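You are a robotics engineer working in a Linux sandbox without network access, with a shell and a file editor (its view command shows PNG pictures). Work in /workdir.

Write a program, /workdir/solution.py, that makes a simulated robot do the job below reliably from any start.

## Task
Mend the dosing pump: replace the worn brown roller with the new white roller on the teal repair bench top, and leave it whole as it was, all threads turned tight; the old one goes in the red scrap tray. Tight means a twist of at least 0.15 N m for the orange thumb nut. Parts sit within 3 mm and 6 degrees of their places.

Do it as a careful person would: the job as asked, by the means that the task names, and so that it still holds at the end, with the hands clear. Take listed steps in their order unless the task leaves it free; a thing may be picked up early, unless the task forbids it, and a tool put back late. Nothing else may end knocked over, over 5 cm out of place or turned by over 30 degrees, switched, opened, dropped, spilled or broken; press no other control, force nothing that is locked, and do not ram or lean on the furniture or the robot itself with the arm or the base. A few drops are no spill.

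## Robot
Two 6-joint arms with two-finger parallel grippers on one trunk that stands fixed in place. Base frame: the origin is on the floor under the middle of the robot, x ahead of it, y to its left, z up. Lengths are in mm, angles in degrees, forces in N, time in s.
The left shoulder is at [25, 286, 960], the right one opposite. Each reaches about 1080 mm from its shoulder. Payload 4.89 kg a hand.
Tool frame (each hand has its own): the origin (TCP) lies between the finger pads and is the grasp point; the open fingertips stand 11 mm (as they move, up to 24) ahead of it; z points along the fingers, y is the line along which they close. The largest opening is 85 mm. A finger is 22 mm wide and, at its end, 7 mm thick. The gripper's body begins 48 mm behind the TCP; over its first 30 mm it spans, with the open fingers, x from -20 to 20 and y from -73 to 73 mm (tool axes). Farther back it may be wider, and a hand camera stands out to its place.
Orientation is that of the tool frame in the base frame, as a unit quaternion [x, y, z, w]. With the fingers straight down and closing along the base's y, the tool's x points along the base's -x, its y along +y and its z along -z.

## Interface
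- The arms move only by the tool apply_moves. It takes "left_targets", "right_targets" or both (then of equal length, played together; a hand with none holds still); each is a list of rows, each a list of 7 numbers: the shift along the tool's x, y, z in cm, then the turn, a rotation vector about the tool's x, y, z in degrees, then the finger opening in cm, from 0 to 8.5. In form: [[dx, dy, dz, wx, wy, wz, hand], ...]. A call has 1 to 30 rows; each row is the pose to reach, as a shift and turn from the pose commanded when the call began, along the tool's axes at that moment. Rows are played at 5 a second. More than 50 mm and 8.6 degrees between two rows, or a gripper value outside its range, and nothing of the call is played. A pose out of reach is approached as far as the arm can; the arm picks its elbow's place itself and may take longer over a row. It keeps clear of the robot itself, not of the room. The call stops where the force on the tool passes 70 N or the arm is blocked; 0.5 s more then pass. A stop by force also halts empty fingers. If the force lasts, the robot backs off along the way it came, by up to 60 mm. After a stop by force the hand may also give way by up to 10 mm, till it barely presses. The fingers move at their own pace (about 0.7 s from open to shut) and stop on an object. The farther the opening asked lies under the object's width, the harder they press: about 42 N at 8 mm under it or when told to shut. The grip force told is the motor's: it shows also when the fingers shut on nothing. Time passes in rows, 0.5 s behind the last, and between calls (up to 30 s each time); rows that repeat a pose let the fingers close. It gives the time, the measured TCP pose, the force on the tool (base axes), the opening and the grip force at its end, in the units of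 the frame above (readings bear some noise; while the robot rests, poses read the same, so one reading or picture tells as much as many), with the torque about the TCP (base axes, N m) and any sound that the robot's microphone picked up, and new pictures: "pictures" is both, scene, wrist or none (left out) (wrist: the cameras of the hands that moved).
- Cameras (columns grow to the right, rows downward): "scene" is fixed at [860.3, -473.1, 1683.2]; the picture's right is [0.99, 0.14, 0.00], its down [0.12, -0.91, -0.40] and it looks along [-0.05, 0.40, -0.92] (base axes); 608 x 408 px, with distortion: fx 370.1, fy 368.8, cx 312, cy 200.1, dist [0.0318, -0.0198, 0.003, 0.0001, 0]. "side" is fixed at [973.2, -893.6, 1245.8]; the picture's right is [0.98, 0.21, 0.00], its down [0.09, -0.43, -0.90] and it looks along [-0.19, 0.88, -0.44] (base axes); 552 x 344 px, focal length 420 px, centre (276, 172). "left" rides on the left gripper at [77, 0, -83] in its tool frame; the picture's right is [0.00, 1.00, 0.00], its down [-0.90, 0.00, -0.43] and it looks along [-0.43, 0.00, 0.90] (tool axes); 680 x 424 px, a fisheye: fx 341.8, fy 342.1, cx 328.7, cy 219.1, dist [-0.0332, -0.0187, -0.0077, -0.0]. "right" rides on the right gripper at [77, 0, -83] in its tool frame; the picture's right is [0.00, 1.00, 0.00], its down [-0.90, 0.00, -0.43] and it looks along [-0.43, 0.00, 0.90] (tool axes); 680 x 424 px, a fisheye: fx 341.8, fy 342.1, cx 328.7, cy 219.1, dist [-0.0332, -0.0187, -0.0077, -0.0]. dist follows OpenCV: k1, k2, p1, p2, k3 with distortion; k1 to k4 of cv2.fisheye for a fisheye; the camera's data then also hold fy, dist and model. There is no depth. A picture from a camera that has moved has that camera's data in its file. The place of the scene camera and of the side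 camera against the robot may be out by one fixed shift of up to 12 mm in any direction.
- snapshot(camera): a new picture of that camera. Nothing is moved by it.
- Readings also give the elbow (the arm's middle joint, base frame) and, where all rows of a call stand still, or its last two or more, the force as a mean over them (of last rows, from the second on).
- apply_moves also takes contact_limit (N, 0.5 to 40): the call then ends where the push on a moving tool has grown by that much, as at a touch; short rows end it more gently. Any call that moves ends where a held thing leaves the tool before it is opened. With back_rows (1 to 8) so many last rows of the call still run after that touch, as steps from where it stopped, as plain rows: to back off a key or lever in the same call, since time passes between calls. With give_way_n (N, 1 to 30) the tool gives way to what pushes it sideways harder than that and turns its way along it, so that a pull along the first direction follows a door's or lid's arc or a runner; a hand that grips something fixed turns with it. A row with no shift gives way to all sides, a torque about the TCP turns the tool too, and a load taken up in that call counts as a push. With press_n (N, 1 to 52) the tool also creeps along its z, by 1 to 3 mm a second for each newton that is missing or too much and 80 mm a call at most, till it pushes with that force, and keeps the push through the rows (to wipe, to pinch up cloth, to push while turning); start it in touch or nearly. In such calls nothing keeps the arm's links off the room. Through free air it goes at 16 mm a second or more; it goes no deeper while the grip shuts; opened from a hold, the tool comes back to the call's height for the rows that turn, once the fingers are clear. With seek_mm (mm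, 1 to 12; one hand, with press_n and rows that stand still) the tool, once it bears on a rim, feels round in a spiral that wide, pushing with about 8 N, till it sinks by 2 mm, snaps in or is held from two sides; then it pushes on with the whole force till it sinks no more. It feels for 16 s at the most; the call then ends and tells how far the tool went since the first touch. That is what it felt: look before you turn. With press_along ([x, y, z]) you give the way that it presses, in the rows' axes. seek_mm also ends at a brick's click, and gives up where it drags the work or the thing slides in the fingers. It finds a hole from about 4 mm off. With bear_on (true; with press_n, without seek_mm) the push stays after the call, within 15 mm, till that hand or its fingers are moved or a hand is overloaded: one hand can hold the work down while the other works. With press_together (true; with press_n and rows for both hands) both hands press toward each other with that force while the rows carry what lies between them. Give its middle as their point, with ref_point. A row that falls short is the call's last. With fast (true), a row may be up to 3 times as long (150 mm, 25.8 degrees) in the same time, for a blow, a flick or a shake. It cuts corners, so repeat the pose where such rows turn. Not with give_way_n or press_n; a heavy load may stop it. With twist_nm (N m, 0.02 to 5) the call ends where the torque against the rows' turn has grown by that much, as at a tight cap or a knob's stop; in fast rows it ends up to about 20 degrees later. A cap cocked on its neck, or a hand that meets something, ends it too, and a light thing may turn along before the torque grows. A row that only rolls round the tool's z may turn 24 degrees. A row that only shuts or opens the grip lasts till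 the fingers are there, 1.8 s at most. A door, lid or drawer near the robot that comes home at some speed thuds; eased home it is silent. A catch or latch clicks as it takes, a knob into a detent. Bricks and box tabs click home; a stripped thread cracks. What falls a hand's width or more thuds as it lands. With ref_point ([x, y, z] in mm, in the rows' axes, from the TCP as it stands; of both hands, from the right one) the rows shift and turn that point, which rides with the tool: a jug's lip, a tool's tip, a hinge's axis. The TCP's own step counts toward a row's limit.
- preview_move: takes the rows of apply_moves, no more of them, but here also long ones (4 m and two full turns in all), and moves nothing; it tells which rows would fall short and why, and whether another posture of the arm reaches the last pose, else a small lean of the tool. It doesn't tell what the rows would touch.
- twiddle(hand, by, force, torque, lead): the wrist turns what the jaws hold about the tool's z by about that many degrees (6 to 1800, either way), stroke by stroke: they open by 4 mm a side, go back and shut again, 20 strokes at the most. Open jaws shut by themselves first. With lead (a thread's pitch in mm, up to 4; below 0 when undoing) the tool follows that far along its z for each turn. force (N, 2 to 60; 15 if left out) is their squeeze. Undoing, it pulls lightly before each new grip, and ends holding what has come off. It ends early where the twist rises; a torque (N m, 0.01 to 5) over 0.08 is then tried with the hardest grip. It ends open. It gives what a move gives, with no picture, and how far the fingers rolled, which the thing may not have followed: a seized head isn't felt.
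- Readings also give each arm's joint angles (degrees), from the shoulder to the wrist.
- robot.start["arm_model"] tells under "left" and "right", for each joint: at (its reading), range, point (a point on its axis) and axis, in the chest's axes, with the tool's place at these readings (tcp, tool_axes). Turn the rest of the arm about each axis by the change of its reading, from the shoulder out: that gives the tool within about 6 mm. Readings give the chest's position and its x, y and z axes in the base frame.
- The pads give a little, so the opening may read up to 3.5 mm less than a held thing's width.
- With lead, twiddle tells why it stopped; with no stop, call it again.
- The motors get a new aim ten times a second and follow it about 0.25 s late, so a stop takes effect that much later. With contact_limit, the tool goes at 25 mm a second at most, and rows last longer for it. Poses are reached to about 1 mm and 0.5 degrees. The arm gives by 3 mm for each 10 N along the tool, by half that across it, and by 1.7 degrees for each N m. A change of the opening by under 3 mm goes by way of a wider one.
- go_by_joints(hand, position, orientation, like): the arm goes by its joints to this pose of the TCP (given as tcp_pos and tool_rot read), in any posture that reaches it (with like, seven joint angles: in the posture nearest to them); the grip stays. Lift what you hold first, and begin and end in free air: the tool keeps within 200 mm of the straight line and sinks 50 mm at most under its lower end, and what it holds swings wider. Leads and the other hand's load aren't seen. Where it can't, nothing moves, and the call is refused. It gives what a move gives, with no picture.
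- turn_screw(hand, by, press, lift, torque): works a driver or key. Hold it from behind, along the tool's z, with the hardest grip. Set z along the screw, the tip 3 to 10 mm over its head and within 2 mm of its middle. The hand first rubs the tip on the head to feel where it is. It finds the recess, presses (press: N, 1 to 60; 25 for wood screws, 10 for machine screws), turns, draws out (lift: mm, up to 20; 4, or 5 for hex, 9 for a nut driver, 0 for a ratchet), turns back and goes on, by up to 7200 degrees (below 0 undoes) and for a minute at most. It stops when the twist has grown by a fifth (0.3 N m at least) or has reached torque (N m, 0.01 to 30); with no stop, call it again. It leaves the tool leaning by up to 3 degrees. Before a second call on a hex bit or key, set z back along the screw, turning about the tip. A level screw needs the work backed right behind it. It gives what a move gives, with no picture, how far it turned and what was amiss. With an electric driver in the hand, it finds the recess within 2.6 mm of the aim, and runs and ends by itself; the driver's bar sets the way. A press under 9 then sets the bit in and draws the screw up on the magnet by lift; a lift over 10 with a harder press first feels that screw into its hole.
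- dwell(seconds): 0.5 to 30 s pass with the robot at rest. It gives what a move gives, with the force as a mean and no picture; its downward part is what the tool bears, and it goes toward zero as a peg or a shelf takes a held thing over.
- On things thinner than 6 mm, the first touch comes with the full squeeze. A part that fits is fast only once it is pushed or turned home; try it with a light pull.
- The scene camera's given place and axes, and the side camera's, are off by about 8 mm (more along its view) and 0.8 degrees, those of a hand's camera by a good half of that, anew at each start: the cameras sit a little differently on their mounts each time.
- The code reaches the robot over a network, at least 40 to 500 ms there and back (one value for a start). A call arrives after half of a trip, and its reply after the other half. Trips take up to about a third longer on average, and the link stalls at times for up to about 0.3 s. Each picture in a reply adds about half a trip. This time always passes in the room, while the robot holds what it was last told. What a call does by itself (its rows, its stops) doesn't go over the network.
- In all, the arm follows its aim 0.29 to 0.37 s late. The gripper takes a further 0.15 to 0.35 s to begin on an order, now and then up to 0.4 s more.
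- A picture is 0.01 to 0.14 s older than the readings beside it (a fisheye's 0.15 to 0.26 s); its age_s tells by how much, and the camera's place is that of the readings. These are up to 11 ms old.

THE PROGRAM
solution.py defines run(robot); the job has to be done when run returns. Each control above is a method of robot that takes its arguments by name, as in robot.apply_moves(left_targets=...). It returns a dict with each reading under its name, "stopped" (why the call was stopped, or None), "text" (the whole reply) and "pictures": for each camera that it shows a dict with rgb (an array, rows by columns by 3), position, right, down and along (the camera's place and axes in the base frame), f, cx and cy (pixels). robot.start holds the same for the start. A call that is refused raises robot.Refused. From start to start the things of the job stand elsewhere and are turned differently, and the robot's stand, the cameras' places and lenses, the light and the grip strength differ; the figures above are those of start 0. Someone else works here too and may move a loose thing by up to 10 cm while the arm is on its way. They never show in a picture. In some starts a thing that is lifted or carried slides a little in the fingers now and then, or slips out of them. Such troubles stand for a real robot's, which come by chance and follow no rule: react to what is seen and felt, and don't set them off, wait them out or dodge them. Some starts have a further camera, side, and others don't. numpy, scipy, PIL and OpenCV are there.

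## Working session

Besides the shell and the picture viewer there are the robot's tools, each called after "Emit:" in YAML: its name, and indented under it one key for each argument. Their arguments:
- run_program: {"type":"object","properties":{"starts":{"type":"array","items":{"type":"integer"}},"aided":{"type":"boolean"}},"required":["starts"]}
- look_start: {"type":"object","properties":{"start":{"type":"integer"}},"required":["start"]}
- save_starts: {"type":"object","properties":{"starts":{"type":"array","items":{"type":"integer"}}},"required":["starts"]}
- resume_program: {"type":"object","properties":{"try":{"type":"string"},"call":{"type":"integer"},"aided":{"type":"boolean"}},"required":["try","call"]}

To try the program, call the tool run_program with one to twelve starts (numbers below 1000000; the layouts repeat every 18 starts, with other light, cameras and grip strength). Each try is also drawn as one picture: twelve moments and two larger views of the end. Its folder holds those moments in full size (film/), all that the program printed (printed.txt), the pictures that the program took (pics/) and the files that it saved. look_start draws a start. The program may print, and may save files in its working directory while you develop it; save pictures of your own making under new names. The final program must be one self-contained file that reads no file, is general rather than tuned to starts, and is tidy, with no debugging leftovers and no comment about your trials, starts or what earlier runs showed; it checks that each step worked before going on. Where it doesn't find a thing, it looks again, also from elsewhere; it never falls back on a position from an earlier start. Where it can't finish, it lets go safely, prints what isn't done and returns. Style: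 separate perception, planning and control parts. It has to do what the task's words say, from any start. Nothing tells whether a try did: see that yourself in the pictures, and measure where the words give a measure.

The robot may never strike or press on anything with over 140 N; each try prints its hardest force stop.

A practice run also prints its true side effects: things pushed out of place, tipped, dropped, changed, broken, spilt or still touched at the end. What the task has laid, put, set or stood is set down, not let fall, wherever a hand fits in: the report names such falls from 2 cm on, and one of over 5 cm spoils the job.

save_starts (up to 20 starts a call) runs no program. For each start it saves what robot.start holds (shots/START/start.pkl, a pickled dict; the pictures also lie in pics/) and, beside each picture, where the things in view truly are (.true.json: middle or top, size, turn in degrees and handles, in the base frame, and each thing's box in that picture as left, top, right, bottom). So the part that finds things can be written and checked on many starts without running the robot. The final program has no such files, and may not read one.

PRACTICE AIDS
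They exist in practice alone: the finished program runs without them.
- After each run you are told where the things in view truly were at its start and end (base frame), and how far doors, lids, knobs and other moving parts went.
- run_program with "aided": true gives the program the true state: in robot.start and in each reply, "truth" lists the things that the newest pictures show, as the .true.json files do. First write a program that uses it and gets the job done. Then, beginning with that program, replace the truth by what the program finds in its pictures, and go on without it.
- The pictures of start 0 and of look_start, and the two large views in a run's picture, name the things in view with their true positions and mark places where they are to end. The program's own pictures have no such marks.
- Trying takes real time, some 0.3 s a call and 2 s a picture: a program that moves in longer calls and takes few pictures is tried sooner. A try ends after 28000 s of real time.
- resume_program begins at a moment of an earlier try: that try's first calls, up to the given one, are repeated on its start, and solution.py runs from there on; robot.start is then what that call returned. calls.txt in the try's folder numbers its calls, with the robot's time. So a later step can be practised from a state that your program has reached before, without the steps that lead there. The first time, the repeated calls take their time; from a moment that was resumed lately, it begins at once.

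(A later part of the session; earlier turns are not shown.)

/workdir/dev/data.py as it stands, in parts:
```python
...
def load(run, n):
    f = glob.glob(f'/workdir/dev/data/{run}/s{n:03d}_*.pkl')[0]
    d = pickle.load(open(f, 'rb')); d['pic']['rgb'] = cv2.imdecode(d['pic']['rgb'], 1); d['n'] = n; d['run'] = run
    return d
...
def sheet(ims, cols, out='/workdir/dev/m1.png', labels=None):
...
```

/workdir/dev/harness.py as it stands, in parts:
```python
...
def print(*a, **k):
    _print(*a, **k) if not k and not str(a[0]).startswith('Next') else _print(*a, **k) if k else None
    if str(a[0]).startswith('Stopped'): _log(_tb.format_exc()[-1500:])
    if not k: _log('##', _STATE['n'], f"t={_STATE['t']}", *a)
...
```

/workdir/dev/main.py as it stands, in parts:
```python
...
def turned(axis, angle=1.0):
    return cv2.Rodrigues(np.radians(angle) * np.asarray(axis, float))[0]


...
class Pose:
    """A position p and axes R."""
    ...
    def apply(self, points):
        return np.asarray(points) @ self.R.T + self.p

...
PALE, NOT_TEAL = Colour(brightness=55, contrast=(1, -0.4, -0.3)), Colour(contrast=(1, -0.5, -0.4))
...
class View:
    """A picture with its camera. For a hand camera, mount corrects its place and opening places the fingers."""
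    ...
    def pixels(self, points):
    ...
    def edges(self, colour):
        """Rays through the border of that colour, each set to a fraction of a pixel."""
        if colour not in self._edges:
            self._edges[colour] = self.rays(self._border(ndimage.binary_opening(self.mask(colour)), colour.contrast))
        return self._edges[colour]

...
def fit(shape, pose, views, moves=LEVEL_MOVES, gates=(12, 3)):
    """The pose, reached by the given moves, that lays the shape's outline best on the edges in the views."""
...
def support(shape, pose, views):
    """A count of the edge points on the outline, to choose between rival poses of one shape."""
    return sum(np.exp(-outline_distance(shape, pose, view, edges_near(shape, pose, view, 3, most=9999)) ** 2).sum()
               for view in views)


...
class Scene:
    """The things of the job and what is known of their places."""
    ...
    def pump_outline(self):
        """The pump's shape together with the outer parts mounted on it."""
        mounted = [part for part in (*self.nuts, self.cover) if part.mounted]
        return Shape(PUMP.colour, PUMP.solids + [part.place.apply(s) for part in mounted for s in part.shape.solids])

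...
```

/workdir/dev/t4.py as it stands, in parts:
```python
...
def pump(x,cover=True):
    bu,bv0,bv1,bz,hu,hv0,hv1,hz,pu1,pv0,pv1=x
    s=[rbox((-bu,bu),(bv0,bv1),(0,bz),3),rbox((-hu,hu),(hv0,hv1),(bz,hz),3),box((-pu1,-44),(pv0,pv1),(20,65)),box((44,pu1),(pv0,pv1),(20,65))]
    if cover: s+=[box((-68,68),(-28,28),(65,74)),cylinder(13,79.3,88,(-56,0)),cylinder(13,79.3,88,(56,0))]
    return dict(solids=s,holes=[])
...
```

```bash
cd /workdir; sed -n 520,640p runs/014_start39/log.txt | cut -c1-240; cat dev/vis.py dev/data.py; mkdir -p dev/data; for s in 34 35 36 37 38 39 40 41; do mkdir -p dev/data/r14_$s; cp runs/014_start$s/s*.pkl runs/014_start$s/log.txt dev/data/r14_$s/; done; du -sh dev/data; df -h /workdir | tail -1
```

```text
      ~ HELD cover err [0.2, 0.7, 0.2] yaw 0.1 tilt 0.0/0; rotor disc err [5.6, 4.4, -0.2] yaw -0.0 tilt 0.0/0; white roller err [5.2, 4.0, -0.1] yaw 0.0 tilt 0.0/0 | pump [890.6, -146.6, 739.8] -44.98 bias [0.19, 0.22, -0.64]
267 t=513.8 dwell  {'seconds': 0.5} -> [887.4, -151.0, 860.1] J7 53.8 w 56.1 F [-0.1, 0.8, -1.0] T [-0.02, 0.01, 0.0] 
268 snapshot right
  > check_grip 
    match None 0.88
    in_hand [2.1, -0.6, -4.4] [0.0, 2.4, -1.5]
  > park
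      ~ HELD cover err [-1.5, 1.5, 4.5] yaw 1.6 tilt 2.4/0; rotor disc err [5.6, 4.4, -0.2] yaw -0.0 tilt 0.0/0; white roller err [5.2, 4.0, -0.1] yaw 0.0 tilt 0.0/0 | pump [890.6, -146.6, 739.8] -44.98 bias [0.23, 0.17, -0.63]
269 t=520.1 apply (20, [1.28, -15.86, 5.67, -16.97, -17.2, -88.53, 0.0])  -> [766.2, -253.7, 803.4] J7 -45.3 w 56.1 F [-0.3, 0.1, -1.1] T [-0.04, -0.01, 0.03] 
  > lower [767.1, -254.4, 780.2]
270 t=522.2 apply (5, [0.66, -0.12, 1.62, 0.0, 0.0, 0.0, 0.0]) {'contact_limit': 3} -> [766.8, -254.6, 786.2] J7 -45.4 w 56.1 F [0.8, -0.6, -1.0] T [-0.02, 0.02, 0.02] STOP stopped in row 5 (right hand): the force on the tool changed by as 
  < lower 5.355248056262326 cpu 0.0
  > release
271 t=523.6 apply (1, [0.0, 0.0, 0.0, 0.0, 0.0, 0.0, 6.81])  -> [766.8, -254.6, 786.2] J7 -45.4 w 68.5 F [-0.3, 0.0, 0.2] T [0.01, 0.03, -0.01] 
272 t=525.0 apply (3, [-1.11, 0.01, -2.79, 0.0, 0.0, 0.0, 6.81])  -> [766.1, -255.7, 817.4] J7 -45.5 w 68.5 F [-0.3, 0.7, 0.0] T [-0.01, -0.02, -0.02] 
  > search cover
273 t=528.5 apply (6, [-0.68, -0.03, -0.27, 0.09, 21.76, -0.35, 8.5])  -> [770.1, -252.4, 822.4] J7 -42.6 w 85.3 F [0.5, 0.3, -0.2] T [-0.04, 0.01, 0.02] 
274 t=529.7 dwell  {'seconds': 0.5} -> [770.1, -252.4, 822.3] J7 -42.6 w 85.3 F [0.5, 0.3, 0.0] T [-0.02, -0.03, 0.02] 
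275 snapshot right
      ~  | pump [890.6, -146.6, 739.8] -44.98 bias [0.21, 0.26, -0.65]
276 t=534.1 apply (13, [-0.01, 0.01, -0.02, 0.1, 0.36, 75.15, 8.5])  -> [770.2, -251.4, 822.2] J7 32.8 w 85.3 F [-0.9, -0.4, -0.2] T [0.02, 0.02, 0.01] 
277 t=535.3 dwell  {'seconds': 0.5} -> [770.1, -251.4, 822.1] J7 32.7 w 85.3 F [-0.5, 0.0, -0.1] T [0.02, -0.01, 0.0] 
278 snapshot right
  > recognise cover 
    match None 0.97
    match None 0.96
  < recognise ([774.9, -246.1, 739.8], [0.0, -0.0, 1.0]) cpu 1.7
## 278 t=535.3 Trying again: the cover did not sit well in the fingers.
  > search cover
      ~  | pump [890.6, -146.6, 739.8] -44.98 bias [0.18, 0.26, -0.64]
279 t=541.9 apply (13, [-0.15, 0.67, -0.04, -0.07, -0.16, -74.93, 8.5])  -> [775.4, -246.2, 821.9] J7 -41.7 w 85.3 F [0.4, 0.1, 0.2] T [0.01, 0.01, -0.01] 
280 t=543.1 dwell  {'seconds': 0.5} -> [775.5, -246.2, 821.9] J7 -41.7 w 85.3 F [-0.4, 0.4, -0.5] T [-0.02, -0.02, 0.01] 
281 snapshot right
      ~  | pump [890.6, -146.6, 739.8] -44.98 bias [0.11, 0.26, -0.62]
282 t=547.4 apply (13, [0.06, 0.04, -0.06, -0.15, -0.09, 74.9, 8.5])  -> [775.0, -246.7, 822.0] J7 33.2 w 85.3 F [-0.5, -0.5, 0.0] T [0.01, 0.01, -0.02] 
283 t=548.5 dwell  {'seconds': 0.5} -> [774.9, -246.9, 822.2] J7 33.1 w 85.3 F [0.2, -0.4, 0.7] T [0.01, -0.01, -0.01] 
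284 snapshot right
  > recognise cover 
    match None 0.96
    match None 0.97
  < recognise ([774.9, -246.0, 739.8], [0.0, -0.0, 1.0]) cpu 1.4
  > grasp cover 
  < grasp ([774.9, -246.0, 761.7], [0.0, 0.0, -1.0], 72) cpu 0.2
  > take cover [774.9, -246.0, 761.7] 72
      ~ cover err [-0.1, 1.0, 0.3] yaw 0.5 tilt 0.0/0 | pump [890.6, -146.6, 739.8] -44.98 bias [0.1, 0.3, -0.71]
285 t=554.8 apply (13, [0.05, 0.04, 3.18, -0.09, 0.23, -74.48, 7.2])  -> [774.5, -245.9, 790.5] J7 -41.2 w 72.3 F [-0.7, 0.4, 0.4] T [0.01, -0.01, 0.0] 
286 t=556.0 dwell  {'seconds': 0.5} -> [774.4, -245.9, 790.5] J7 -41.1 w 72.3 F [0.7, 0.9, 0.1] T [0.01, 0.01, -0.01] 
287 snapshot right
  > confirm cover 
    match None 0.97
  < confirm True cpu 0.1
      ~ cover err [0.1, 0.5, 0.3] yaw 0.4 tilt 0.0/0 | pump [890.6, -146.6, 739.8] -44.98 bias [0.1, 0.29, -0.7]
288 t=558.0 apply (4, [0.01, -0.11, 1.91, 0.0, 0.0, 0.0, 7.2]) {'contact_limit': 6} -> [775.3, -245.9, 771.7] J7 -41.1 w 72.3 F [-0.5, 0.2, -0.3] T [-0.02, 0.0, -0.03] 
289 t=559.4 apply (3, [0.08, -0.05, 0.63, 0.0, 0.0, 0.0, 7.2]) {'contact_limit': 6} -> [775.7, -247.0, 765.9] J7 -41.2 w 72.3 F [0.4, 0.3, 0.3] T [0.01, 0.0, 0.0] 
290 t=560.5 apply (2, [0.03, 0.06, 0.35, 0.0, 0.0, 0.0, 7.2]) {'contact_limit': 6} -> [774.6, -247.3, 761.4] J7 -41.3 w 72.3 F [-0.2, 0.7, -0.1] T [0.03, 0.01, 0.01] 
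291 t=562.7 apply (1, [0.0, 0.0, 0.0, 0.0, 0.0, 0.0, 0.0])  -> [774.7, -247.4, 761.6] J7 -41.3 w 56.1 F [0.3, 0.8, -0.7] T [-0.02, -0.01, 0.02] 
292 t=563.9 dwell  {'seconds': 0.5} -> [774.7, -247.4, 761.6] J7 -41.3 w 56.1 F [0.2, -0.1, 1.6] T [-0.08, 0.11, 0.0] 
293 snapshot right
  > confirm cover 
    match None 0.97
  < confirm True cpu 0.1
  > lift 26
      ~ HELD cover err [0.2, 0.4, -0.7] yaw 0.5 tilt 0.0/0 | pump [890.6, -146.6, 739.8] -44.98 bias [0.05, 0.3, -0.68]
294 t=566.4 apply (7, [0.01, 0.0, -2.6, 0.0, 0.0, 0.0, 0.0]) {'contact_limit': 8} -> [774.6, -247.3, 787.3] J7 -41.3 w 56.1 F [0.5, 0.1, -1.2] T [0.02, -0.01, 0.01] 
  > insert
295 t=567.6 dwell  {'seconds': 0.5} -> [774.5, -247.3, 787.0] J7 -41.3 w 56.1 F [0.3, 0.9, -0.5] T [0.02, 0.01, 0.0] 
296 snapshot right
  > check_grip 
    match None 0.96
    in_hand [-0.2, 0.1, -2.7] [0.0, -4.3, -0.1]
      ~ HELD cover err [0.1, 0.5, -0.2] yaw 0.5 tilt 0.0/0 | pump [890.6, -146.6, 739.8] -44.98 bias [0.09, 0.3, -0.65]
297 t=573.0 apply (17, [-15.28, -0.86, -7.32, -0.33, -0.14, 89.45, 0.0])  -> [889.8, -145.4, 861.9] J7 54.3 w 56.1 F [0.5, 0.4, -0.6] T [-0.03, -0.02, -0.04] 
298 t=574.2 dwell  {'seconds': 0.5} -> [889.7, -145.6, 861.6] J7 54.2 w 56.1 F [0.0, 0.6, -0.7] T [0.01, 0.0, -0.04] 
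299 snapshot right
  > track_pump 
  < track_pump True cpu 0.2
      ~ HELD cover err [-0.6, 0.3, 0.3] yaw 0.1 tilt 0.3/0; rotor disc err [5.7, 4.6, -0.2] yaw -0.0 tilt 0.0/0; white roller err [5.4, 4.2, -0.1] yaw 0.0 tilt 0.0/0 | pump [890.7, -146.4, 739.8] -44.99 bias [0.14, 0.32, -0.68]
300 t=576.1 apply (1, [-0.08, -0.03, 0.3, 0.0, 0.0, 0.0, 0.0]) {'contact_limit': 4} -> [889.1, -146.7, 857.9] J7 54.2 w 56.1 F [0.5, -0.1, -0.5] T [-0.01, 0.02, -0.04] 
301 t=577.2 apply (2, [-0.04, 0.09, 0.53, 0.0, 0.0, 0.0, 0.0]) {'contact_limit': 4} -> [891.3, -146.9, 852.7] J7 54.1 w 56.1 F [1.0, 0.7, 0.3] T [0.02, 0.0, 0.0] 
302 t=578.4 apply (2, [0.13, -0.05, 0.31, 0.0, 0.0, 0.0, 0.0]) {'contact_limit': 4} -> [889.8, -146.3, 850.1] J7 54.2 w 56.1 F [0.4, 0.5, -0.8] T [0.0, -0.04, 0.04] 
303 t=579.8 apply (18, [-0.01, -0.02, 2.65, 0.0, 0.0, 0.0, 0.0]) {'contact_limit': 4} -> [889.9, -146.3, 847.9] J7 54.2 w 56.1 F [0.4, 0.9, 0.6] T [-0.02, 0.04, 0.0] STOP stopped in row 3 (right hand): the force on the tool changed by as mu
304 t=581.4 apply (4, [0.0, 0.0, 0.0, 0.0, 0.0, 0.0, 0.0]) {'press_n': 8, 'press_along': [-0.0, -0.01, 1.0]} -> [889.8, -145.9, 847.9] J7 54.2 w 56.1 F [-0.2, -1.5, 5.5] T [-0.09, 0.04, 0.01] 
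305 t=582.7 apply (17, [-0.01, -0.02, 2.43, 0.0, 0.0, 0.0, 0.0]) {'contact_limit': 4} -> [889.8, -145.9, 847.9] J7 54.2 w 56.1 F [-0.1, -0.1, 0.0] T [0.0, 0.03, -0.04] STOP stopped in row 3 (right hand): the force on the tool changed by as 
306 t=595.2 apply (4, [0.0, 0.0, 0.0, 0.0, 0.0, 0.0, 0.0]) {'press_n': 8, 'press_along': [-0.0, -0.01, 1.0], 'seek_mm': 4} -> [885.9, -149.9, 827.1] J7 54.1 w 56.1 F [0.4, 0.0, 1.4] T [-0.08, -0.01, -0.01] STOP stopped in row 4 (right hand)
  < insert 0.49309971252807827 cpu 1.7
  > release
307 t=596.6 apply (1, [0.0, 0.0, 0.0, 0.0, 0.0, 0.0, 6.51])  -> [885.9, -149.9, 827.1] J7 54.1 w 65.8 F [-0.8, 0.6, 0.9] T [0.01, -0.01, -0.04] 
308 t=598.0 apply (3, [0.03, 0.0, -3.0, 0.0, 0.0, 0.0, 6.51])  -> [885.8, -149.5, 856.6] J7 54.1 w 65.8 F [-0.3, 0.0, -0.5] T [0.0, -0.02, 0.0] 
  > put_on left thumb nut
  > grasp left thumb nut 
  < grasp ([772.3, -94.9, 767.2], [0.0, 0.0, -1.0], 42) cpu 0.1
  > take left thumb nut [772.3, -94.9, 767.2] 42
309 t=601.9 apply (13, [11.82, -4.22, 6.15, 0.45, -0.26, -75.04, 4.2])  -> [771.9, -94.1, 795.9] J7 -15.3 w 42.4 F [-0.8, 1.1, 0.3] T [-0.06, -0.02, 0.03] 
310 t=603.1 dwell  {'seconds': 0.5} -> [772.0, -94.2, 795.7] J7 -15.3 w 42.4 F [-0.2, 0.0, 0.3] T [0.0, 0.01, -0.03] 
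311 snapshot right
  > confirm left thumb nut 
    match (11, 42) 1.0
  < confirm True cpu 0.1
      ~ left thumb nut err [-0.6, 0.1, 0.3] yaw 0.0 tilt 0.0/0 | pump [890.7, -146.4, 739.8] -44.99 bias [0.15, 0.29, -0.62]
312 t=605.1 apply (4, [0.03, -0.11, 1.89, 0.22, 0.06, 0.64, 4.2]) {'contact_limit': 6} -> [772.6, -96.3, 777.1] J7 -14.8 w 42.4 F [0.4, 0.0, -0.1] T [0.02, 0.01, 0.02] 
313 t=606.5 apply (3, [-0.03, 0.13, 0.63, 0.0, 0.0, 0.0, 4.2]) {'contact_limit': 6} -> [772.4, -95.2, 770.6] J7 -14.7 w 42.4 F [-0.3, 0.1, 0.4] T [0.02, 0.0, -0.02] 
314 t=607.6 apply (2, [0.01, 0.02, 0.28, 0.0, 0.0, 0.0, 4.2]) {'contact_limit': 6} -> [772.4, -95.4, 768.1] J7 -14.7 w 42.4 F [0.5, -0.4, 0.5] T [0.03, 0.0, -0.01] 
315 t=609.6 apply (1, [0.0, 0.0, 0.0, 0.0, 0.0, 0.0, 0.0])  -> [772.4, -95.4, 768.1] J7 -14.7 w 25.6 F [0.3, 0.0, -0.5] T [-0.02, 0.02, -0.03] 
316 t=610.8 dwell  {'seconds': 0.5} -> [772.4, -95.5, 768.1] J7 -14.7 w 25.6 F [-0.3, 0.2, 0.2] T [-0.01, -0.02, 0.03] 
317 snapshot right
  > confirm left thumb nut 
    match (11, 42) 1.0
  < confirm True cpu 0.1
  > lift 17
      ~ HELD left thumb nut err [-0.5, -0.3, -0.7] yaw -0.0 tilt 0.0/0 | pump [890.7, -146.4, 739.8] -44.99 bias [0.13, 0.35, -0.61]
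318 t=613.0 apply (5, [0.0, -0.01, -1.7, 0.0, 0.0, 0.0, 0.0]) {'contact_limit': 8} -> [772.0, -95.0, 785.0] J7 -14.7 w 25.6 F [-0.3, 0.5, -0.9] T [-0.03, 0.01, -0.01] 
  > insert
319 t=614.2 dwell  {'seconds': 0.5} -> [772.0, -95.0, 784.9] J7 -14.7 w 25.6 F [0.4, 0.0, 0.1] T [-0.02, 0.02, 0.0] 
320 snapshot right
  > check_grip 
    match (11, 42) 1.0
    in_hand [-0.6, 0.0, 0.7] [-0.0, -0.5, 0.1]
      ~ HELD left thumb nut err [0.1, 0.2, 0.1] yaw -0.0 tilt 0.0/0 | pump [890.7, -146.4, 739.8] -44.99 bias [0.14, 0.38, -0.62]
321 t=617.7 apply (24, [-6.24, -5.01, -8.1, 0.22, -0.84, -144.51, 0.0])  -> [794.0, -99.2, 849.1] J7 -56.7 w 0.3 F [-0.2, 0.3, 0.5] T [0.0, -0.01, 0.03] STOP stopped in row 9 (right hand): the held thing left the tool; the commanded pose is
## 321 t=617.7 Trying again: the left thumb nut slipped out of the fingers.
  > search left thumb nut
from main import *
def overlay(view, items, centre=None, half=110, zoom=3, edges=None):
    im = np.clip(view.rgb,0,255).astype(np.uint8)
    h,w = im.shape[:2]
    if centre is None: centre = view.pixels(items[0][1].apply(items[0][0].middle))[0]
    x0,y0 = int(np.clip(centre[0]-half,0,w-2*half)), int(np.clip(centre[1]-half,0,max(h-2*half,0)))
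    big = cv2.resize(im[y0:y0+2*half, x0:x0+2*half], None, fx=zoom, fy=zoom, interpolation=cv2.INTER_CUBIC)
    to = lambda p: np.round(((p-[x0,y0])+0.5)*zoom-0.5).astype(np.int32)
    for it in items:
        shape,pose=it[:2]; col=it[2] if len(it)>2 else (255,0,255)
        for s in [*shape.solids,*shape.holes]:
            cv2.polylines(big,[cv2.convexHull(to(view.pixels(pose.apply(s))))],True,col,1)
    if edges:
        for p in to(view.pixels(view.pose.apply(view.edges(edges)*100))): cv2.circle(big,tuple(int(a) for a in p),1,(255,255,0),-1)
    return big[::-1,::-1]
import pickle, glob, cv2, numpy as np
def load(run, n):
    f = glob.glob(f'/workdir/dev/data/{run}/s{n:03d}_*.pkl')[0]
    d = pickle.load(open(f, 'rb')); d['pic']['rgb'] = cv2.imdecode(d['pic']['rgb'], 1); d['n'] = n; d['run'] = run
    return d
def find(run, tag):
    return [load(run, int(f.split('/')[-1][1:4])) for f in sorted(glob.glob(f'/workdir/dev/data/{run}/s???_{tag}.pkl'))]
def sheet(ims, cols, out='/workdir/dev/m1.png', labels=None):
    ims = [np.ascontiguousarray(i) for i in ims]
    if labels:
        for i, l in zip(ims, labels): cv2.putText(i, str(l), (3, 12), 0, 0.42, (255, 255, 0), 1)
    h = max(i.shape[0] for i in ims); w = max(i.shape[1] for i in ims)
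    ims = [cv2.copyMakeBorder(i, 0, h - i.shape[0], 0, w - i.shape[1], 0) for i in ims]
    while len(ims) % cols: ims.append(ims[0] * 0)
    cv2.imwrite(out, np.vstack([np.hstack(ims[i:i + cols]) for i in range(0, len(ims), cols)])[..., ::-1])
799M	dev/data
/dev/vda        252G  4.3G   77G   6% /
```

```bash
cd /workdir; grep -B32 -A3 'did not catch' runs/014_start35/log.txt | cut -c1-250; echo ......; grep -B42 -A3 'did not sit well' runs/014_start41/log.txt | cut -c1-250
```

```text
  < track_pump True cpu 0.1
  > check_grip 
    match (11, 42) 1.0
    in_hand [-0.3, -0.1, 0.6] [0.0, 0.1, -0.1]
      ~ HELD left thumb nut err [1.0, 0.6, -0.2] yaw -0.0 tilt 0.2/1 | pump [886.0, -149.8, 739.8] -44.83 bias [0.54, 0.28, -0.94]
251 t=494.5 apply (1, [-0.08, -0.2, 0.14, 0.0, 0.0, 0.0, 0.0]) {'contact_limit': 4} -> [845.7, -109.5, 864.8] J7 -166.5 w 24.7 F [0.6, -0.1, 0.0] T [0.0, 0.03, 0.0] 
252 t=495.8 apply (3, [0.04, 0.1, 0.62, 0.0, 0.0, 0.0, 0.0]) {'contact_limit': 4} -> [846.9, -110.6, 858.4] J7 -166.6 w 24.7 F [0.4, 0.8, -0.1] T [-0.02, 0.01, -0.01] 
253 t=497.0 apply (2, [-0.08, -0.0, 0.28, 0.0, 0.0, 0.0, 0.0]) {'contact_limit': 4} -> [846.4, -110.7, 855.4] J7 -166.5 w 24.7 F [0.2, -0.3, -0.5] T [0.05, 0.02, 0.0] 
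254 t=499.1 apply (8, [-0.01, -0.0, 1.08, 0.0, 0.0, 0.0, 0.0]) {'contact_limit': 4} -> [846.4, -110.7, 848.0] J7 -166.5 w 24.7 F [-0.3, -0.8, -3.0] T [0.04, -0.02, 0.03] STOP stopped in row 7 (right hand): the force on the tool changed by as much as 
  < insert 0.41682229619732425 cpu 1.7
  > start_thread
255 t=502.7 apply (14, [-0.01, -0.02, 0.09, 0.0, 0.0, -25.5, 0.0]) {'twist_nm': 0.12} -> [846.3, -110.4, 849.4] J7 167.5 w 24.7 F [1.0, -0.2, 0.1] T [-0.01, -0.01, 0.01] 
  > comes_off
256 t=504.3 apply (4, [0.0, 0.0, -0.5, 0.0, 0.0, 0.0, 0.0]) {'contact_limit': 4} -> [846.1, -110.2, 853.6] J7 167.5 w 24.7 F [0.4, -0.9, -0.3] T [0.02, 0.01, 0.0] 
  < comes_off True cpu 0.0
  > lift 12
257 t=505.7 apply (3, [0.01, 0.01, -1.2, 0.0, 0.0, 0.0, 0.0]) {'contact_limit': 8} -> [845.2, -109.9, 865.5] J7 167.6 w 24.7 F [-0.2, -0.2, -0.1] T [0.01, 0.02, -0.01] 
  > park
258 t=512.9 apply (27, [-6.0, -4.55, 6.12, 0.86, 0.78, -170.21, 0.0])  -> [772.0, -93.5, 803.9] J7 -0.2 w 24.7 F [0.8, 1.7, 0.1] T [0.0, -0.01, -0.02] 
259 t=514.0 apply (2, [0.0, -0.08, 1.43, -0.07, -0.06, -0.22, 0.0])  -> [773.0, -95.6, 789.0] J7 -0.3 w 24.7 F [-0.1, -0.5, 0.3] T [0.0, 0.02, 0.0] 
  > lower [772.6, -94.0, 766.7]
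260 t=515.8 apply (5, [0.04, 0.15, 1.64, 0.0, 0.0, 0.0, 0.0]) {'contact_limit': 3} -> [772.0, -94.3, 773.1] J7 -0.2 w 24.7 F [0.8, 0.0, -0.2] T [-0.01, 0.02, -0.05] 
261 t=518.1 apply (13, [-0.02, 0.0, 1.55, 0.0, 0.0, 0.0, 0.0]) {'contact_limit': 2.5} -> [772.5, -94.1, 767.6] J7 -0.2 w 24.7 F [-0.1, 0.1, 0.5] T [-0.01, 0.02, -0.04] STOP stopped in row 8 (right hand): the force on the tool changed by as much as wa
  < lower -0.02074556074319389 cpu 0.0
  > release
262 t=519.5 apply (1, [0.0, 0.0, 0.0, 0.0, 0.0, 0.0, 3.67])  -> [772.5, -94.2, 767.7] J7 -0.4 w 36.5 F [-0.3, -0.4, -0.2] T [0.01, -0.03, -0.01] 
263 t=520.9 apply (3, [0.01, 0.02, -3.0, 0.0, 0.0, 0.0, 3.67])  -> [772.5, -94.1, 796.8] J7 -0.4 w 36.5 F [0.7, 0.7, 0.1] T [-0.03, 0.01, 0.0] 
264 t=522.0 dwell  {'seconds': 0.5} -> [772.5, -93.8, 797.1] J7 -0.3 w 36.5 F [0.4, -0.3, 0.5] T [-0.01, 0.01, 0.0] 
265 snapshot right
  > confirm left thumb nut 
    match (11, 42) 1.0
  < confirm True cpu 0.1
## 265 t=522.0 Trying again: the left thumb nut did not catch the thread.
  > search left thumb nut
      ~  | pump [886.0, -149.8, 739.8] -44.83 bias [0.48, 0.25, -0.87]
266 t=525.1 apply (7, [0.01, 0.01, -4.09, 0.41, -0.08, -30.24, 8.5])  -> [772.1, -94.0, 838.0] J7 -30.4 w 85.5 F [-0.7, -0.3, -0.6] T [0.04, -0.01, 0.01] 
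......
  > take cover [793.4, -255.8, 761.6] 72
      ~ rotor disc err [0.1, 0.9, -0.3] yaw -0.1 tilt 0.0/0; white roller err [0.7, 0.5, -0.2] yaw -0.0 tilt 0.0/0 | pump [886.1, -150.1, 739.7] -45.27 bias [-0.21, 0.24, -0.72]
219 t=450.7 apply (15, [13.86, -0.97, 7.08, 0.57, 0.04, 90.12, 7.2])  -> [792.8, -257.2, 791.0] J7 47.9 w 72.0 F [0.3, 0.4, 0.6] T [0.0, 0.0, 0.0] 
220 t=451.8 dwell  {'seconds': 0.5} -> [792.7, -257.1, 790.9] J7 47.8 w 72.0 F [0.2, -0.4, 0.0] T [-0.01, 0.02, -0.01] 
221 snapshot right
  > confirm cover 
    match None 0.97
  < confirm True cpu 0.1
      ~ cover err [-0.6, 0.1, 0.2] yaw -0.5 tilt 0.0/0 | pump [886.1, -150.1, 739.7] -45.27 bias [-0.18, 0.2, -0.73]
222 t=453.8 apply (4, [0.01, 0.14, 1.96, 0.0, 0.0, 0.0, 7.2]) {'contact_limit': 6} -> [793.9, -254.6, 770.3] J7 48.0 w 72.0 F [-0.3, 0.1, 0.1] T [-0.01, 0.0, -0.01] 
223 t=454.9 apply (2, [-0.08, -0.13, 0.5, 0.0, 0.0, 0.0, 7.2]) {'contact_limit': 6} -> [793.3, -255.8, 765.7] J7 47.9 w 72.0 F [0.1, -0.3, -0.1] T [-0.02, -0.04, -0.02] 
224 t=456.0 apply (2, [-0.04, -0.0, 0.34, 0.0, 0.0, 0.0, 7.2]) {'contact_limit': 6} -> [793.6, -256.5, 761.3] J7 47.9 w 72.0 F [-0.2, -0.3, -0.7] T [0.02, 0.0, 0.04] 
225 t=458.0 apply (1, [0.0, 0.0, 0.0, 0.0, 0.0, 0.0, 0.0])  -> [793.5, -256.5, 761.3] J7 47.9 w 56.4 F [0.6, -0.6, -0.4] T [-0.01, 0.04, 0.0] 
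226 t=459.1 dwell  {'seconds': 0.5} -> [793.5, -256.5, 761.3] J7 47.9 w 56.4 F [0.1, 0.7, 0.0] T [-0.01, -0.06, -0.01] 
227 snapshot right
  > confirm cover 
    match None 0.97
  < confirm True cpu 0.1
  > lift 26
      ~ HELD cover err [0.1, -0.2, -0.8] yaw -0.6 tilt 0.0/0 | pump [886.1, -150.1, 739.7] -45.27 bias [-0.21, 0.2, -0.77]
228 t=461.7 apply (7, [-0.01, -0.0, -2.6, 0.0, 0.0, 0.0, 0.0]) {'contact_limit': 8} -> [793.8, -256.5, 788.4] J7 47.9 w 56.4 F [-0.5, 0.5, -0.9] T [-0.01, -0.01, 0.01] 
  > insert
229 t=462.8 dwell  {'seconds': 0.5} -> [793.7, -256.5, 788.2] J7 47.9 w 56.4 F [0.7, -0.1, -0.9] T [0.0, -0.01, -0.01] 
230 snapshot right
  > check_grip 
    match None 0.97
    in_hand [-0.2, 0.0, 0.8] [-0.0, -0.1, -0.0]
  > park
      ~ HELD cover err [-0.7, -0.1, -0.0] yaw -0.6 tilt 0.1/0 | pump [886.1, -150.1, 739.7] -45.27 bias [-0.21, 0.21, -0.86]
231 t=464.5 apply (1, [-0.05, 0.05, 0.46, 0.04, 0.11, -0.27, 0.0])  -> [794.9, -257.0, 783.8] J7 47.8 w 56.4 F [-0.1, 0.2, -1.0] T [0.02, -0.04, -0.02] 
  > lower [794.2, -256.3, 760.7]
232 t=466.2 apply (5, [0.08, 0.01, 1.72, 0.0, 0.0, 0.0, 0.0]) {'contact_limit': 3} -> [794.7, -255.7, 766.4] J7 47.9 w 56.4 F [-0.4, -0.1, -0.4] T [0.02, 0.0, -0.01] 
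233 t=468.3 apply (13, [-0.03, -0.07, 1.48, 0.0, 0.0, 0.0, 0.0]) {'contact_limit': 2.5} -> [794.6, -255.9, 761.2] J7 47.9 w 56.4 F [0.3, 0.6, -0.4] T [-0.05, 0.03, -0.03] STOP stopped in row 7 (right hand): the force on the tool changed by as much as
  < lower -0.4008456863180072 cpu 0.0
  > release
234 t=469.7 apply (1, [0.0, 0.0, 0.0, 0.0, 0.0, 0.0, 6.84])  -> [794.7, -255.9, 761.2] J7 47.9 w 68.4 F [-0.1, 0.1, -0.2] T [0.02, -0.02, -0.01] 
235 t=471.0 apply (3, [-0.01, -0.0, -3.0, 0.0, 0.0, 0.0, 6.84])  -> [795.6, -255.5, 791.3] J7 47.9 w 68.4 F [-0.4, 0.3, -0.4] T [-0.02, -0.02, -0.02] 
236 t=472.2 dwell  {'seconds': 0.5} -> [795.6, -255.5, 791.2] J7 48.0 w 68.4 F [0.4, 0.1, -0.1] T [-0.02, -0.01, 0.01] 
237 snapshot right
  > confirm cover 
    match None 0.97
  < confirm True cpu 0.1
## 237 t=472.2 Trying again: the cover did not sit well in the fingers.
  > search cover
      ~  | pump [886.1, -150.1, 739.7] -45.27 bias [-0.23, 0.2, -0.9]
238 t=477.0 apply (15, [0.06, -0.11, -3.14, -0.17, 0.07, -90.27, 8.5])  -> [793.6, -256.9, 823.7] J7 -42.7 w 85.1 F [0.5, 0.3, -0.1] T [0.01, -0.01, -0.01] 
```

```bash
cd /workdir/dev; cat > x1.py <<'E'
from data import *; from vis import *
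ims=[]
for n in (256,261,266,299):
    d=load('r14_39',n); v=View(d['pic'],d['mount'],d['w'])
    sc=Scene(Pose(*d['pump']))
    for p in (*sc.nuts,sc.cover): p.mounted=False
    sh=sc.pump_outline(); true=Pose((886.0,-150.4,739.8),turned(Z,-45))
    new=fit(sh,sc.pump.pose,[v],gates=(14,6,2.5))
    t2=fit(sh,true,[v],gates=(6,2.5))
    print(n,sc.pump.pose.p.round(1),new.p.round(1),support(sh,new,[v]),t2.p.round(1),support(sh,t2,[v]))
    im=np.clip(v.rgb,0,255).astype(np.uint8); im=cv2.resize(im,None,fx=1.5,fy=1.5)
    for pose,col in ((true,(255,0,255)),):
        for s in sh.solids: cv2.polylines(im,[cv2.convexHull(np.round(v.pixels(pose.apply(s))*1.5).astype(np.int32))],True,col,1)
    for p in np.round(v.pixels(v.pose.apply(v.edges(NOT_TEAL)*100))*1.5).astype(int): cv2.circle(im,tuple(map(int,p)),1,(255,255,0),-1)
    ims.append(im[::-1,::-1])
sheet(ims[:2],1)
E
python x1.py; grep -A45 'did not sit well' ../runs/014_start41/log.txt | cut -c1-200 | grep -v dwell
```

```text
256 [ 886.3 -150.3  739.8] [ 890.3 -146.6  739.8] 313.9301004726272 [ 886.5 -150.5  739.8] 610.2958066117985
261 [ 890.3 -146.6  739.8] [ 886.5 -150.5  739.8] 645.2941460752418 [ 886.5 -150.5  739.8] 645.2838709978358
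266 [ 886.5 -150.5  739.8] [ 890.6 -146.6  739.8] 319.22352857098764 [ 886.5 -150.7  739.8] 621.1819672137974
299 [ 890.6 -146.6  739.8] [ 890.9 -146.3  739.8] 305.7505100600264 [ 886.6 -150.6  739.8] 625.7413180261847
## 237 t=472.2 Trying again: the cover did not sit well in the fingers.
  > search cover
      ~  | pump [886.1, -150.1, 739.7] -45.27 bias [-0.23, 0.2, -0.9]
238 t=477.0 apply (15, [0.06, -0.11, -3.14, -0.17, 0.07, -90.27, 8.5])  -> [793.6, -256.9, 823.7] J7 -42.7 w 85.1 F [0.5, 0.3, -0.1] T [0.01, -0.01, -0.01] 
240 snapshot right
      ~  | pump [886.1, -150.1, 739.7] -45.27 bias [-0.21, 0.23, -0.91]
241 t=482.2 apply (13, [-0.13, 0.02, 0.11, 0.05, -0.27, 75.19, 8.5])  -> [794.9, -255.4, 820.4] J7 32.4 w 85.1 F [-0.1, -0.4, 0.8] T [0.0, -0.03, 0.01] 
243 snapshot right
  > recognise cover 
    match None 0.97
    match None 0.96
  < recognise ([794.1, -255.8, 739.7], [0.0, 0.0, 1.0]) cpu 1.2
  > grasp cover 
  < grasp ([794.1, -255.8, 761.6], [0.0, -0.0, -1.0], 72) cpu 0.2
  > take cover [794.1, -255.8, 761.6] 72
      ~ cover err [0.1, 0.2, 0.2] yaw -0.6 tilt 0.0/0 | pump [886.1, -150.1, 739.7] -45.27 bias [-0.26, 0.23, -0.87]
244 t=487.8 apply (5, [0.01, -0.08, 2.99, 0.06, -0.15, 15.56, 7.2])  -> [792.9, -256.0, 790.5] J7 48.0 w 72.3 F [-0.6, -0.6, -0.2] T [-0.01, 0.02, 0.03] 
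246 snapshot right
  > confirm cover 
    match None 0.97
  < confirm True cpu 0.1
      ~ cover err [0.1, 0.4, 0.2] yaw -0.6 tilt 0.0/0 | pump [886.1, -150.1, 739.7] -45.27 bias [-0.26, 0.22, -0.93]
247 t=490.9 apply (4, [-0.09, 0.12, 1.91, 0.0, 0.0, 0.0, 7.2]) {'contact_limit': 6} -> [794.6, -255.1, 771.9] J7 48.1 w 72.3 F [-0.2, -0.3, 0.2] T [0.02, 0.04, 0.04] 
248 t=492.3 apply (3, [-0.04, -0.06, 0.64, 0.0, 0.0, 0.0, 7.2]) {'contact_limit': 6} -> [794.9, -256.2, 765.4] J7 48.0 w 72.3 F [-0.6, 0.1, 0.3] T [0.04, -0.01, 0.04] 
249 t=493.4 apply (2, [0.06, -0.01, 0.29, 0.0, 0.0, 0.0, 7.2]) {'contact_limit': 6} -> [793.5, -255.8, 763.4] J7 48.0 w 72.3 F [-0.1, 0.6, 0.4] T [0.02, 0.0, 0.0] 
250 t=495.5 apply (1, [0.0, 0.0, 0.0, 0.0, 0.0, 0.0, 0.0])  -> [793.5, -255.8, 763.5] J7 48.1 w 56.1 F [1.5, 0.6, 1.0] T [0.0, 0.06, 0.01] 
252 snapshot right
  > confirm cover 
    match None 0.97
  < confirm True cpu 0.1
  > lift 26
      ~ HELD cover err [-0.5, -0.0, -0.8] yaw 0.2 tilt 0.0/0 | pump [886.1, -150.1, 739.7] -45.27 bias [-0.28, 0.26, -0.99]
253 t=499.2 apply (7, [-0.0, -0.0, -2.6, 0.0, 0.0, 0.0, 0.0]) {'contact_limit': 8} -> [794.8, -256.2, 787.9] J7 48.0 w 56.1 F [-0.2, 0.3, -1.2] T [0.02, 0.01, 0.01] 
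  > insert
255 snapshot right
  > check_grip 
    match None 0.97
    in_hand [-0.3, -0.0, 0.9] [-0.0, -0.2, -0.0]
      ~ HELD cover err [-0.3, 0.8, -0.5] yaw 0.2 tilt 0.1/0 | pump [886.1, -150.1, 739.7] -45.27 bias [-0.25, 0.25, -0.95]
256 t=504.4 apply (10, [1.22, 13.93, -7.4, -0.04, -0.11, -0.58, 0.0])  -> [885.6, -149.4, 863.0] J7 54.4 w 56.1 F [0.5, 0.7, -0.6] T [0.01, -0.01, 0.0] 
```

View /workdir/dev/m1.png

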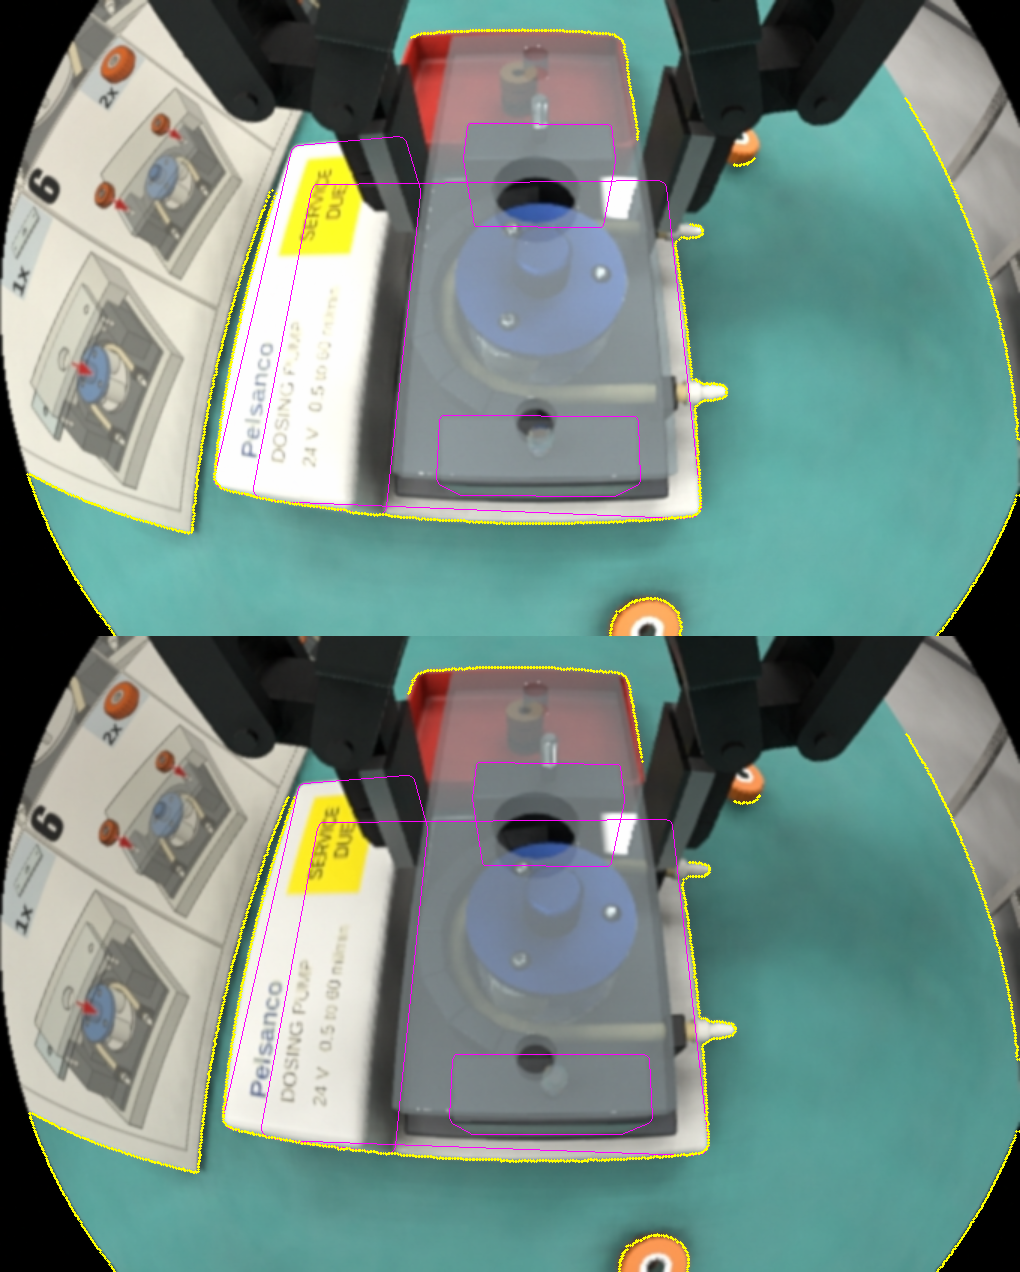

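```bash
cd /workdir; for d in runs/014_*; do grep -B2 -A3 '> start_thread' $d/log.txt | grep -v '^--' | grep -E '^[0-9]' | sed -E 's/^([0-9]+) t=[0-9.]+ apply \(([0-9]+), .*-> (\[[^]]*\]) J7 (\S+) w (\S+) F (\[[^]]*\]) T (\[[^]]*\])( STOP stopped in row [0-9]+)?.*/\1 n\2 \3 J7 \4 F\6 \8/' | paste - - - | sed "s/^/${d: -2} /"; done
```

```text
34 253 n8 [812.2, -146.7, 848.6] J7 -158.4 F[0.2, 0.0, 0.6]  STOP stopped in row 7	254 n14 [811.9, -146.0, 847.7] J7 168.3 F[-4.0, -2.0, 3.4] 	255 n4 [811.9, -146.0, 847.7] J7 168.4 F[-0.4, 0.4, -1.1]  STOP stopped in row 4
34 310 n8 [889.6, -225.9, 849.2] J7 -158.3 F[0.5, -0.4, 0.0]  STOP stopped in row 7	311 n14 [889.7, -226.0, 848.4] J7 168.2 F[-1.0, 1.4, -3.0] 	312 n4 [889.7, -226.0, 848.4] J7 168.2 F[-0.6, 0.4, -1.1]  STOP stopped in row 4
35 254 n8 [846.4, -110.7, 848.0] J7 -166.5 F[-0.3, -0.8, -3.0]  STOP stopped in row 7	255 n14 [846.3, -110.4, 849.4] J7 167.5 F[1.0, -0.2, 0.1] 	256 n4 [846.1, -110.2, 853.6] J7 167.5 F[0.4, -0.9, -0.3] 
35 290 n8 [846.2, -110.9, 847.6] J7 -160.6 F[1.3, -0.5, -0.3]  STOP stopped in row 8	291 n14 [846.1, -110.5, 847.0] J7 167.7 F[1.2, -0.5, 0.0] 	292 n4 [846.1, -110.5, 847.0] J7 167.7 F[-0.4, -0.4, -0.7]  STOP stopped in row 4
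35 346 n7 [924.8, -190.3, 847.5] J7 -167.3 F[0.3, 0.0, 0.4]  STOP stopped in row 7	347 n15 [924.8, -190.1, 846.5] J7 167.9 F[0.0, -2.4, 2.5] 	348 n4 [924.8, -190.2, 846.5] J7 168.2 F[-1.1, -2.2, -0.6]  STOP stopped in row 4
36 260 n8 [845.8, -111.6, 849.2] J7 -166.3 F[-0.4, 0.5, 0.7]  STOP stopped in row 7	261 n14 [845.8, -111.6, 848.1] J7 167.6 F[-0.5, 3.6, -0.5] 	262 n4 [845.8, -111.5, 848.2] J7 167.5 F[-0.5, -0.5, -1.0]  STOP stopped in row 3
36 318 n8 [924.9, -190.6, 848.6] J7 -166.0 F[-1.4, 0.5, 0.8]  STOP stopped in row 8	319 n14 [925.0, -190.5, 847.7] J7 168.0 F[0.2, 3.0, -2.8] 	320 n4 [925.0, -190.5, 847.8] J7 168.0 F[-1.0, -0.2, -0.9]  STOP stopped in row 4
37 256 n8 [845.8, -111.2, 848.2] J7 -158.7 F[-0.3, 0.0, 0.4]  STOP stopped in row 8	257 n14 [846.0, -111.5, 847.0] J7 167.8 F[3.4, 0.8, -1.9] 	258 n4 [845.9, -111.5, 847.0] J7 167.9 F[-0.2, -0.4, -0.6]  STOP stopped in row 4
37 313 n4 [924.7, -190.6, 847.9] J7 -166.7 F[0.9, 1.9, 8.8] 	314 n15 [924.4, -190.8, 846.6] J7 167.6 F[3.4, 0.6, 9.4] 	315 n4 [924.5, -190.8, 846.6] J7 167.6 F[-0.3, 0.7, 0.8]  STOP stopped in row 2
38 259 n4 [846.4, -111.0, 847.5] J7 -164.6 F[-3.3, -0.5, 8.0] 	260 n14 [846.2, -111.0, 846.5] J7 167.9 F[-2.2, -1.9, 7.5] 	261 n4 [846.2, -111.0, 846.5] J7 167.9 F[0.7, -0.3, -1.9] 
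38 316 n8 [924.8, -190.5, 849.0] J7 -165.3 F[0.1, 1.3, -0.1]  STOP stopped in row 7	317 n14 [925.1, -190.3, 848.2] J7 167.6 F[-0.4, 0.0, -2.9] 	318 n4 [925.1, -190.3, 848.2] J7 167.4 F[-1.1, -0.5, -1.9]  STOP stopped in row 4
39 351 n8 [846.3, -111.0, 849.1] J7 -158.7 F[-0.7, -0.3, 0.5]  STOP stopped in row 7	352 n14 [846.0, -111.2, 848.2] J7 167.7 F[-0.4, -0.7, -4.0] 	353 n4 [845.9, -111.2, 848.3] J7 167.5 F[-0.1, 0.0, -2.5]  STOP stopped in row 4
39 413 n8 [924.1, -190.1, 847.9] J7 -158.7 F[-0.2, 0.5, 0.5]  STOP stopped in row 7	414 n14 [924.0, -190.7, 846.7] J7 167.7 F[-1.2, -2.0, 2.6] 	415 n4 [924.0, -190.8, 846.7] J7 167.5 F[-0.3, 0.4, -1.5]  STOP stopped in row 4
40 257 n8 [811.0, -216.9, 848.5] J7 -166.5 F[-0.3, -0.3, 1.4]  STOP stopped in row 7	258 n14 [810.9, -216.9, 847.8] J7 167.6 F[0.6, -0.1, -2.6] 	259 n4 [810.9, -216.9, 847.8] J7 167.6 F[-1.2, -0.5, -1.8]  STOP stopped in row 4
40 313 n4 [890.8, -296.2, 849.4] J7 -165.9 F[-2.2, 2.3, -1.0] 	314 n14 [890.8, -296.0, 848.6] J7 168.1 F[-2.3, 1.8, 0.7] 	315 n4 [890.8, -296.0, 848.6] J7 168.1 F[-1.3, 0.9, -0.9]  STOP stopped in row 3
41 282 n7 [845.3, -110.9, 848.9] J7 -158.1 F[0.6, 0.2, 0.3]  STOP stopped in row 6	283 n14 [845.2, -111.6, 847.9] J7 168.2 F[2.0, 1.5, -1.1] 	284 n4 [845.2, -111.6, 847.9] J7 168.4 F[-0.2, -0.4, -1.1]  STOP stopped in row 3
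41 340 n4 [926.8, -190.5, 847.6] J7 -159.0 F[-4.9, -2.0, 6.8] 	341 n14 [926.8, -189.9, 846.8] J7 168.0 F[-2.1, -2.7, 6.4] 	342 n4 [926.8, -189.9, 846.8] J7 167.9 F[0.5, 1.0, -0.1]  STOP stopped in row 4
```

```bash
cd /workdir/dev; cp -r src src_v3; cp main.py main_v3.py; ls data; cat ed.py; python - <<'E'
from data import *
d=load('r14_39',256); print(d['truth'])
E
```

```text
r11_22
r11_23
r11_24
r11_25
r12_26
r12_27
r12_28
r12_29
r13_30
r13_31
r13_32
r13_33
r14_34
r14_35
r14_36
r14_37
r14_38
r14_39
r14_40
r14_41
r7_0
r7_15
r7_4
r7_5
r8_1
r8_10
r8_11
r8_12
r8_13
r8_2
r8_3
r8_5
r8_6
r8_7
r8_8
r8_9
r9_0
r9_15
r9_4
r9_8
def sub(path, old, new, count=1):
    s=open(path).read()
    assert s.count(old)>=1, (path, old[:60])
    assert count!=1 or s.count(old)==1, (path, old[:60], s.count(old))
    open(path,'w').write(s.replace(old,new))
def between(path, a, b, new):
    s=open(path).read(); i=s.index(a); j=s.index(b,i) if b else len(s)
    open(path,'w').write(s[:i]+new+s[j:])
S,P,L,C,J=[f'/workdir/dev/src/{n}.py' for n in ('1_shapes','2_perception','3_planning','4_control','5_job')]
[{'name': 'white roller', 'centre': [872.0, -164.0, 786.0], 'size': [20.0, 19.0, 26.0], 'yaw': 41.0, 'tilt': 0, 'foot_top_z': [773.0, 799.0]}, {'name': 'white roller', 'centre': [881.0, -132.0, 786.0], 'size': [20.0, 19.0, 26.0], 'yaw': -45.0, 'tilt': 0, 'foot_top_z': [773.0, 799.0]}, {'name': 'blue rotor disc', 'centre': [885.0, -151.0, 809.0], 'size': [54.0, 53.0, 20.0], 'yaw': -45.0, 'tilt': 0, 'foot_top_z': [799.0, 819.0]}, {'name': 'clear pump cover', 'centre': [887.0, -150.0, 842.0], 'size': [136.0, 56.0, 9.0], 'yaw': -45.0, 'tilt': 0, 'foot_top_z': [837.0, 846.0]}, {'name': 'orange thumb nut', 'centre': [773.0, -95.0, 747.0], 'size': [26.0, 25.0, 15.0], 'yaw': -18.0, 'tilt': 0, 'foot_top_z':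 [740.0, 755.0]}, {'name': 'orange thumb nut', 'centre': [890.0, -312.0, 747.0], 'size': [26.0, 25.0, 15.0], 'yaw': 18.0, 'tilt': 0, 'foot_top_z': [740.0, 755.0]}, {'name': 'worn brown roller', 'centre': [994.0, -244.0, 757.0], 'size': [20.0, 19.0, 26.0], 'yaw': 71.0, 'tilt': 0, 'foot_top_z': [744.0, 770.0]}, {'name': 'scrap', 'top': [997.0, -241.0, 744.0], 'size': [124.0, 94.0], 'yaw': 43.0}, {'name': 'dosing pump', 'centre': [903.0, -134.0, 783.0], 'size': [150.0, 177.0, 86.0], 'yaw': -45.0, 'tilt': 0, 'foot_top_z': [740.0, 826.0]}, {'name': 'red scrap tray', 'centre': [997.0, -241.0, 753.0], 'size': [130.0, 100.0, 26.0], 'yaw': 43.0, 'tilt': 0, 'foot_top_z': [740.0, 766.0]}, {'name': 'leaflet', 'centre': [1140.0, -59.0, 873.0], 'size': [420.0, 193.0, 265.0], 'yaw': -47.0, 'tilt': 0, 'foot_top_z': [740.0, 1005.0]}]
```

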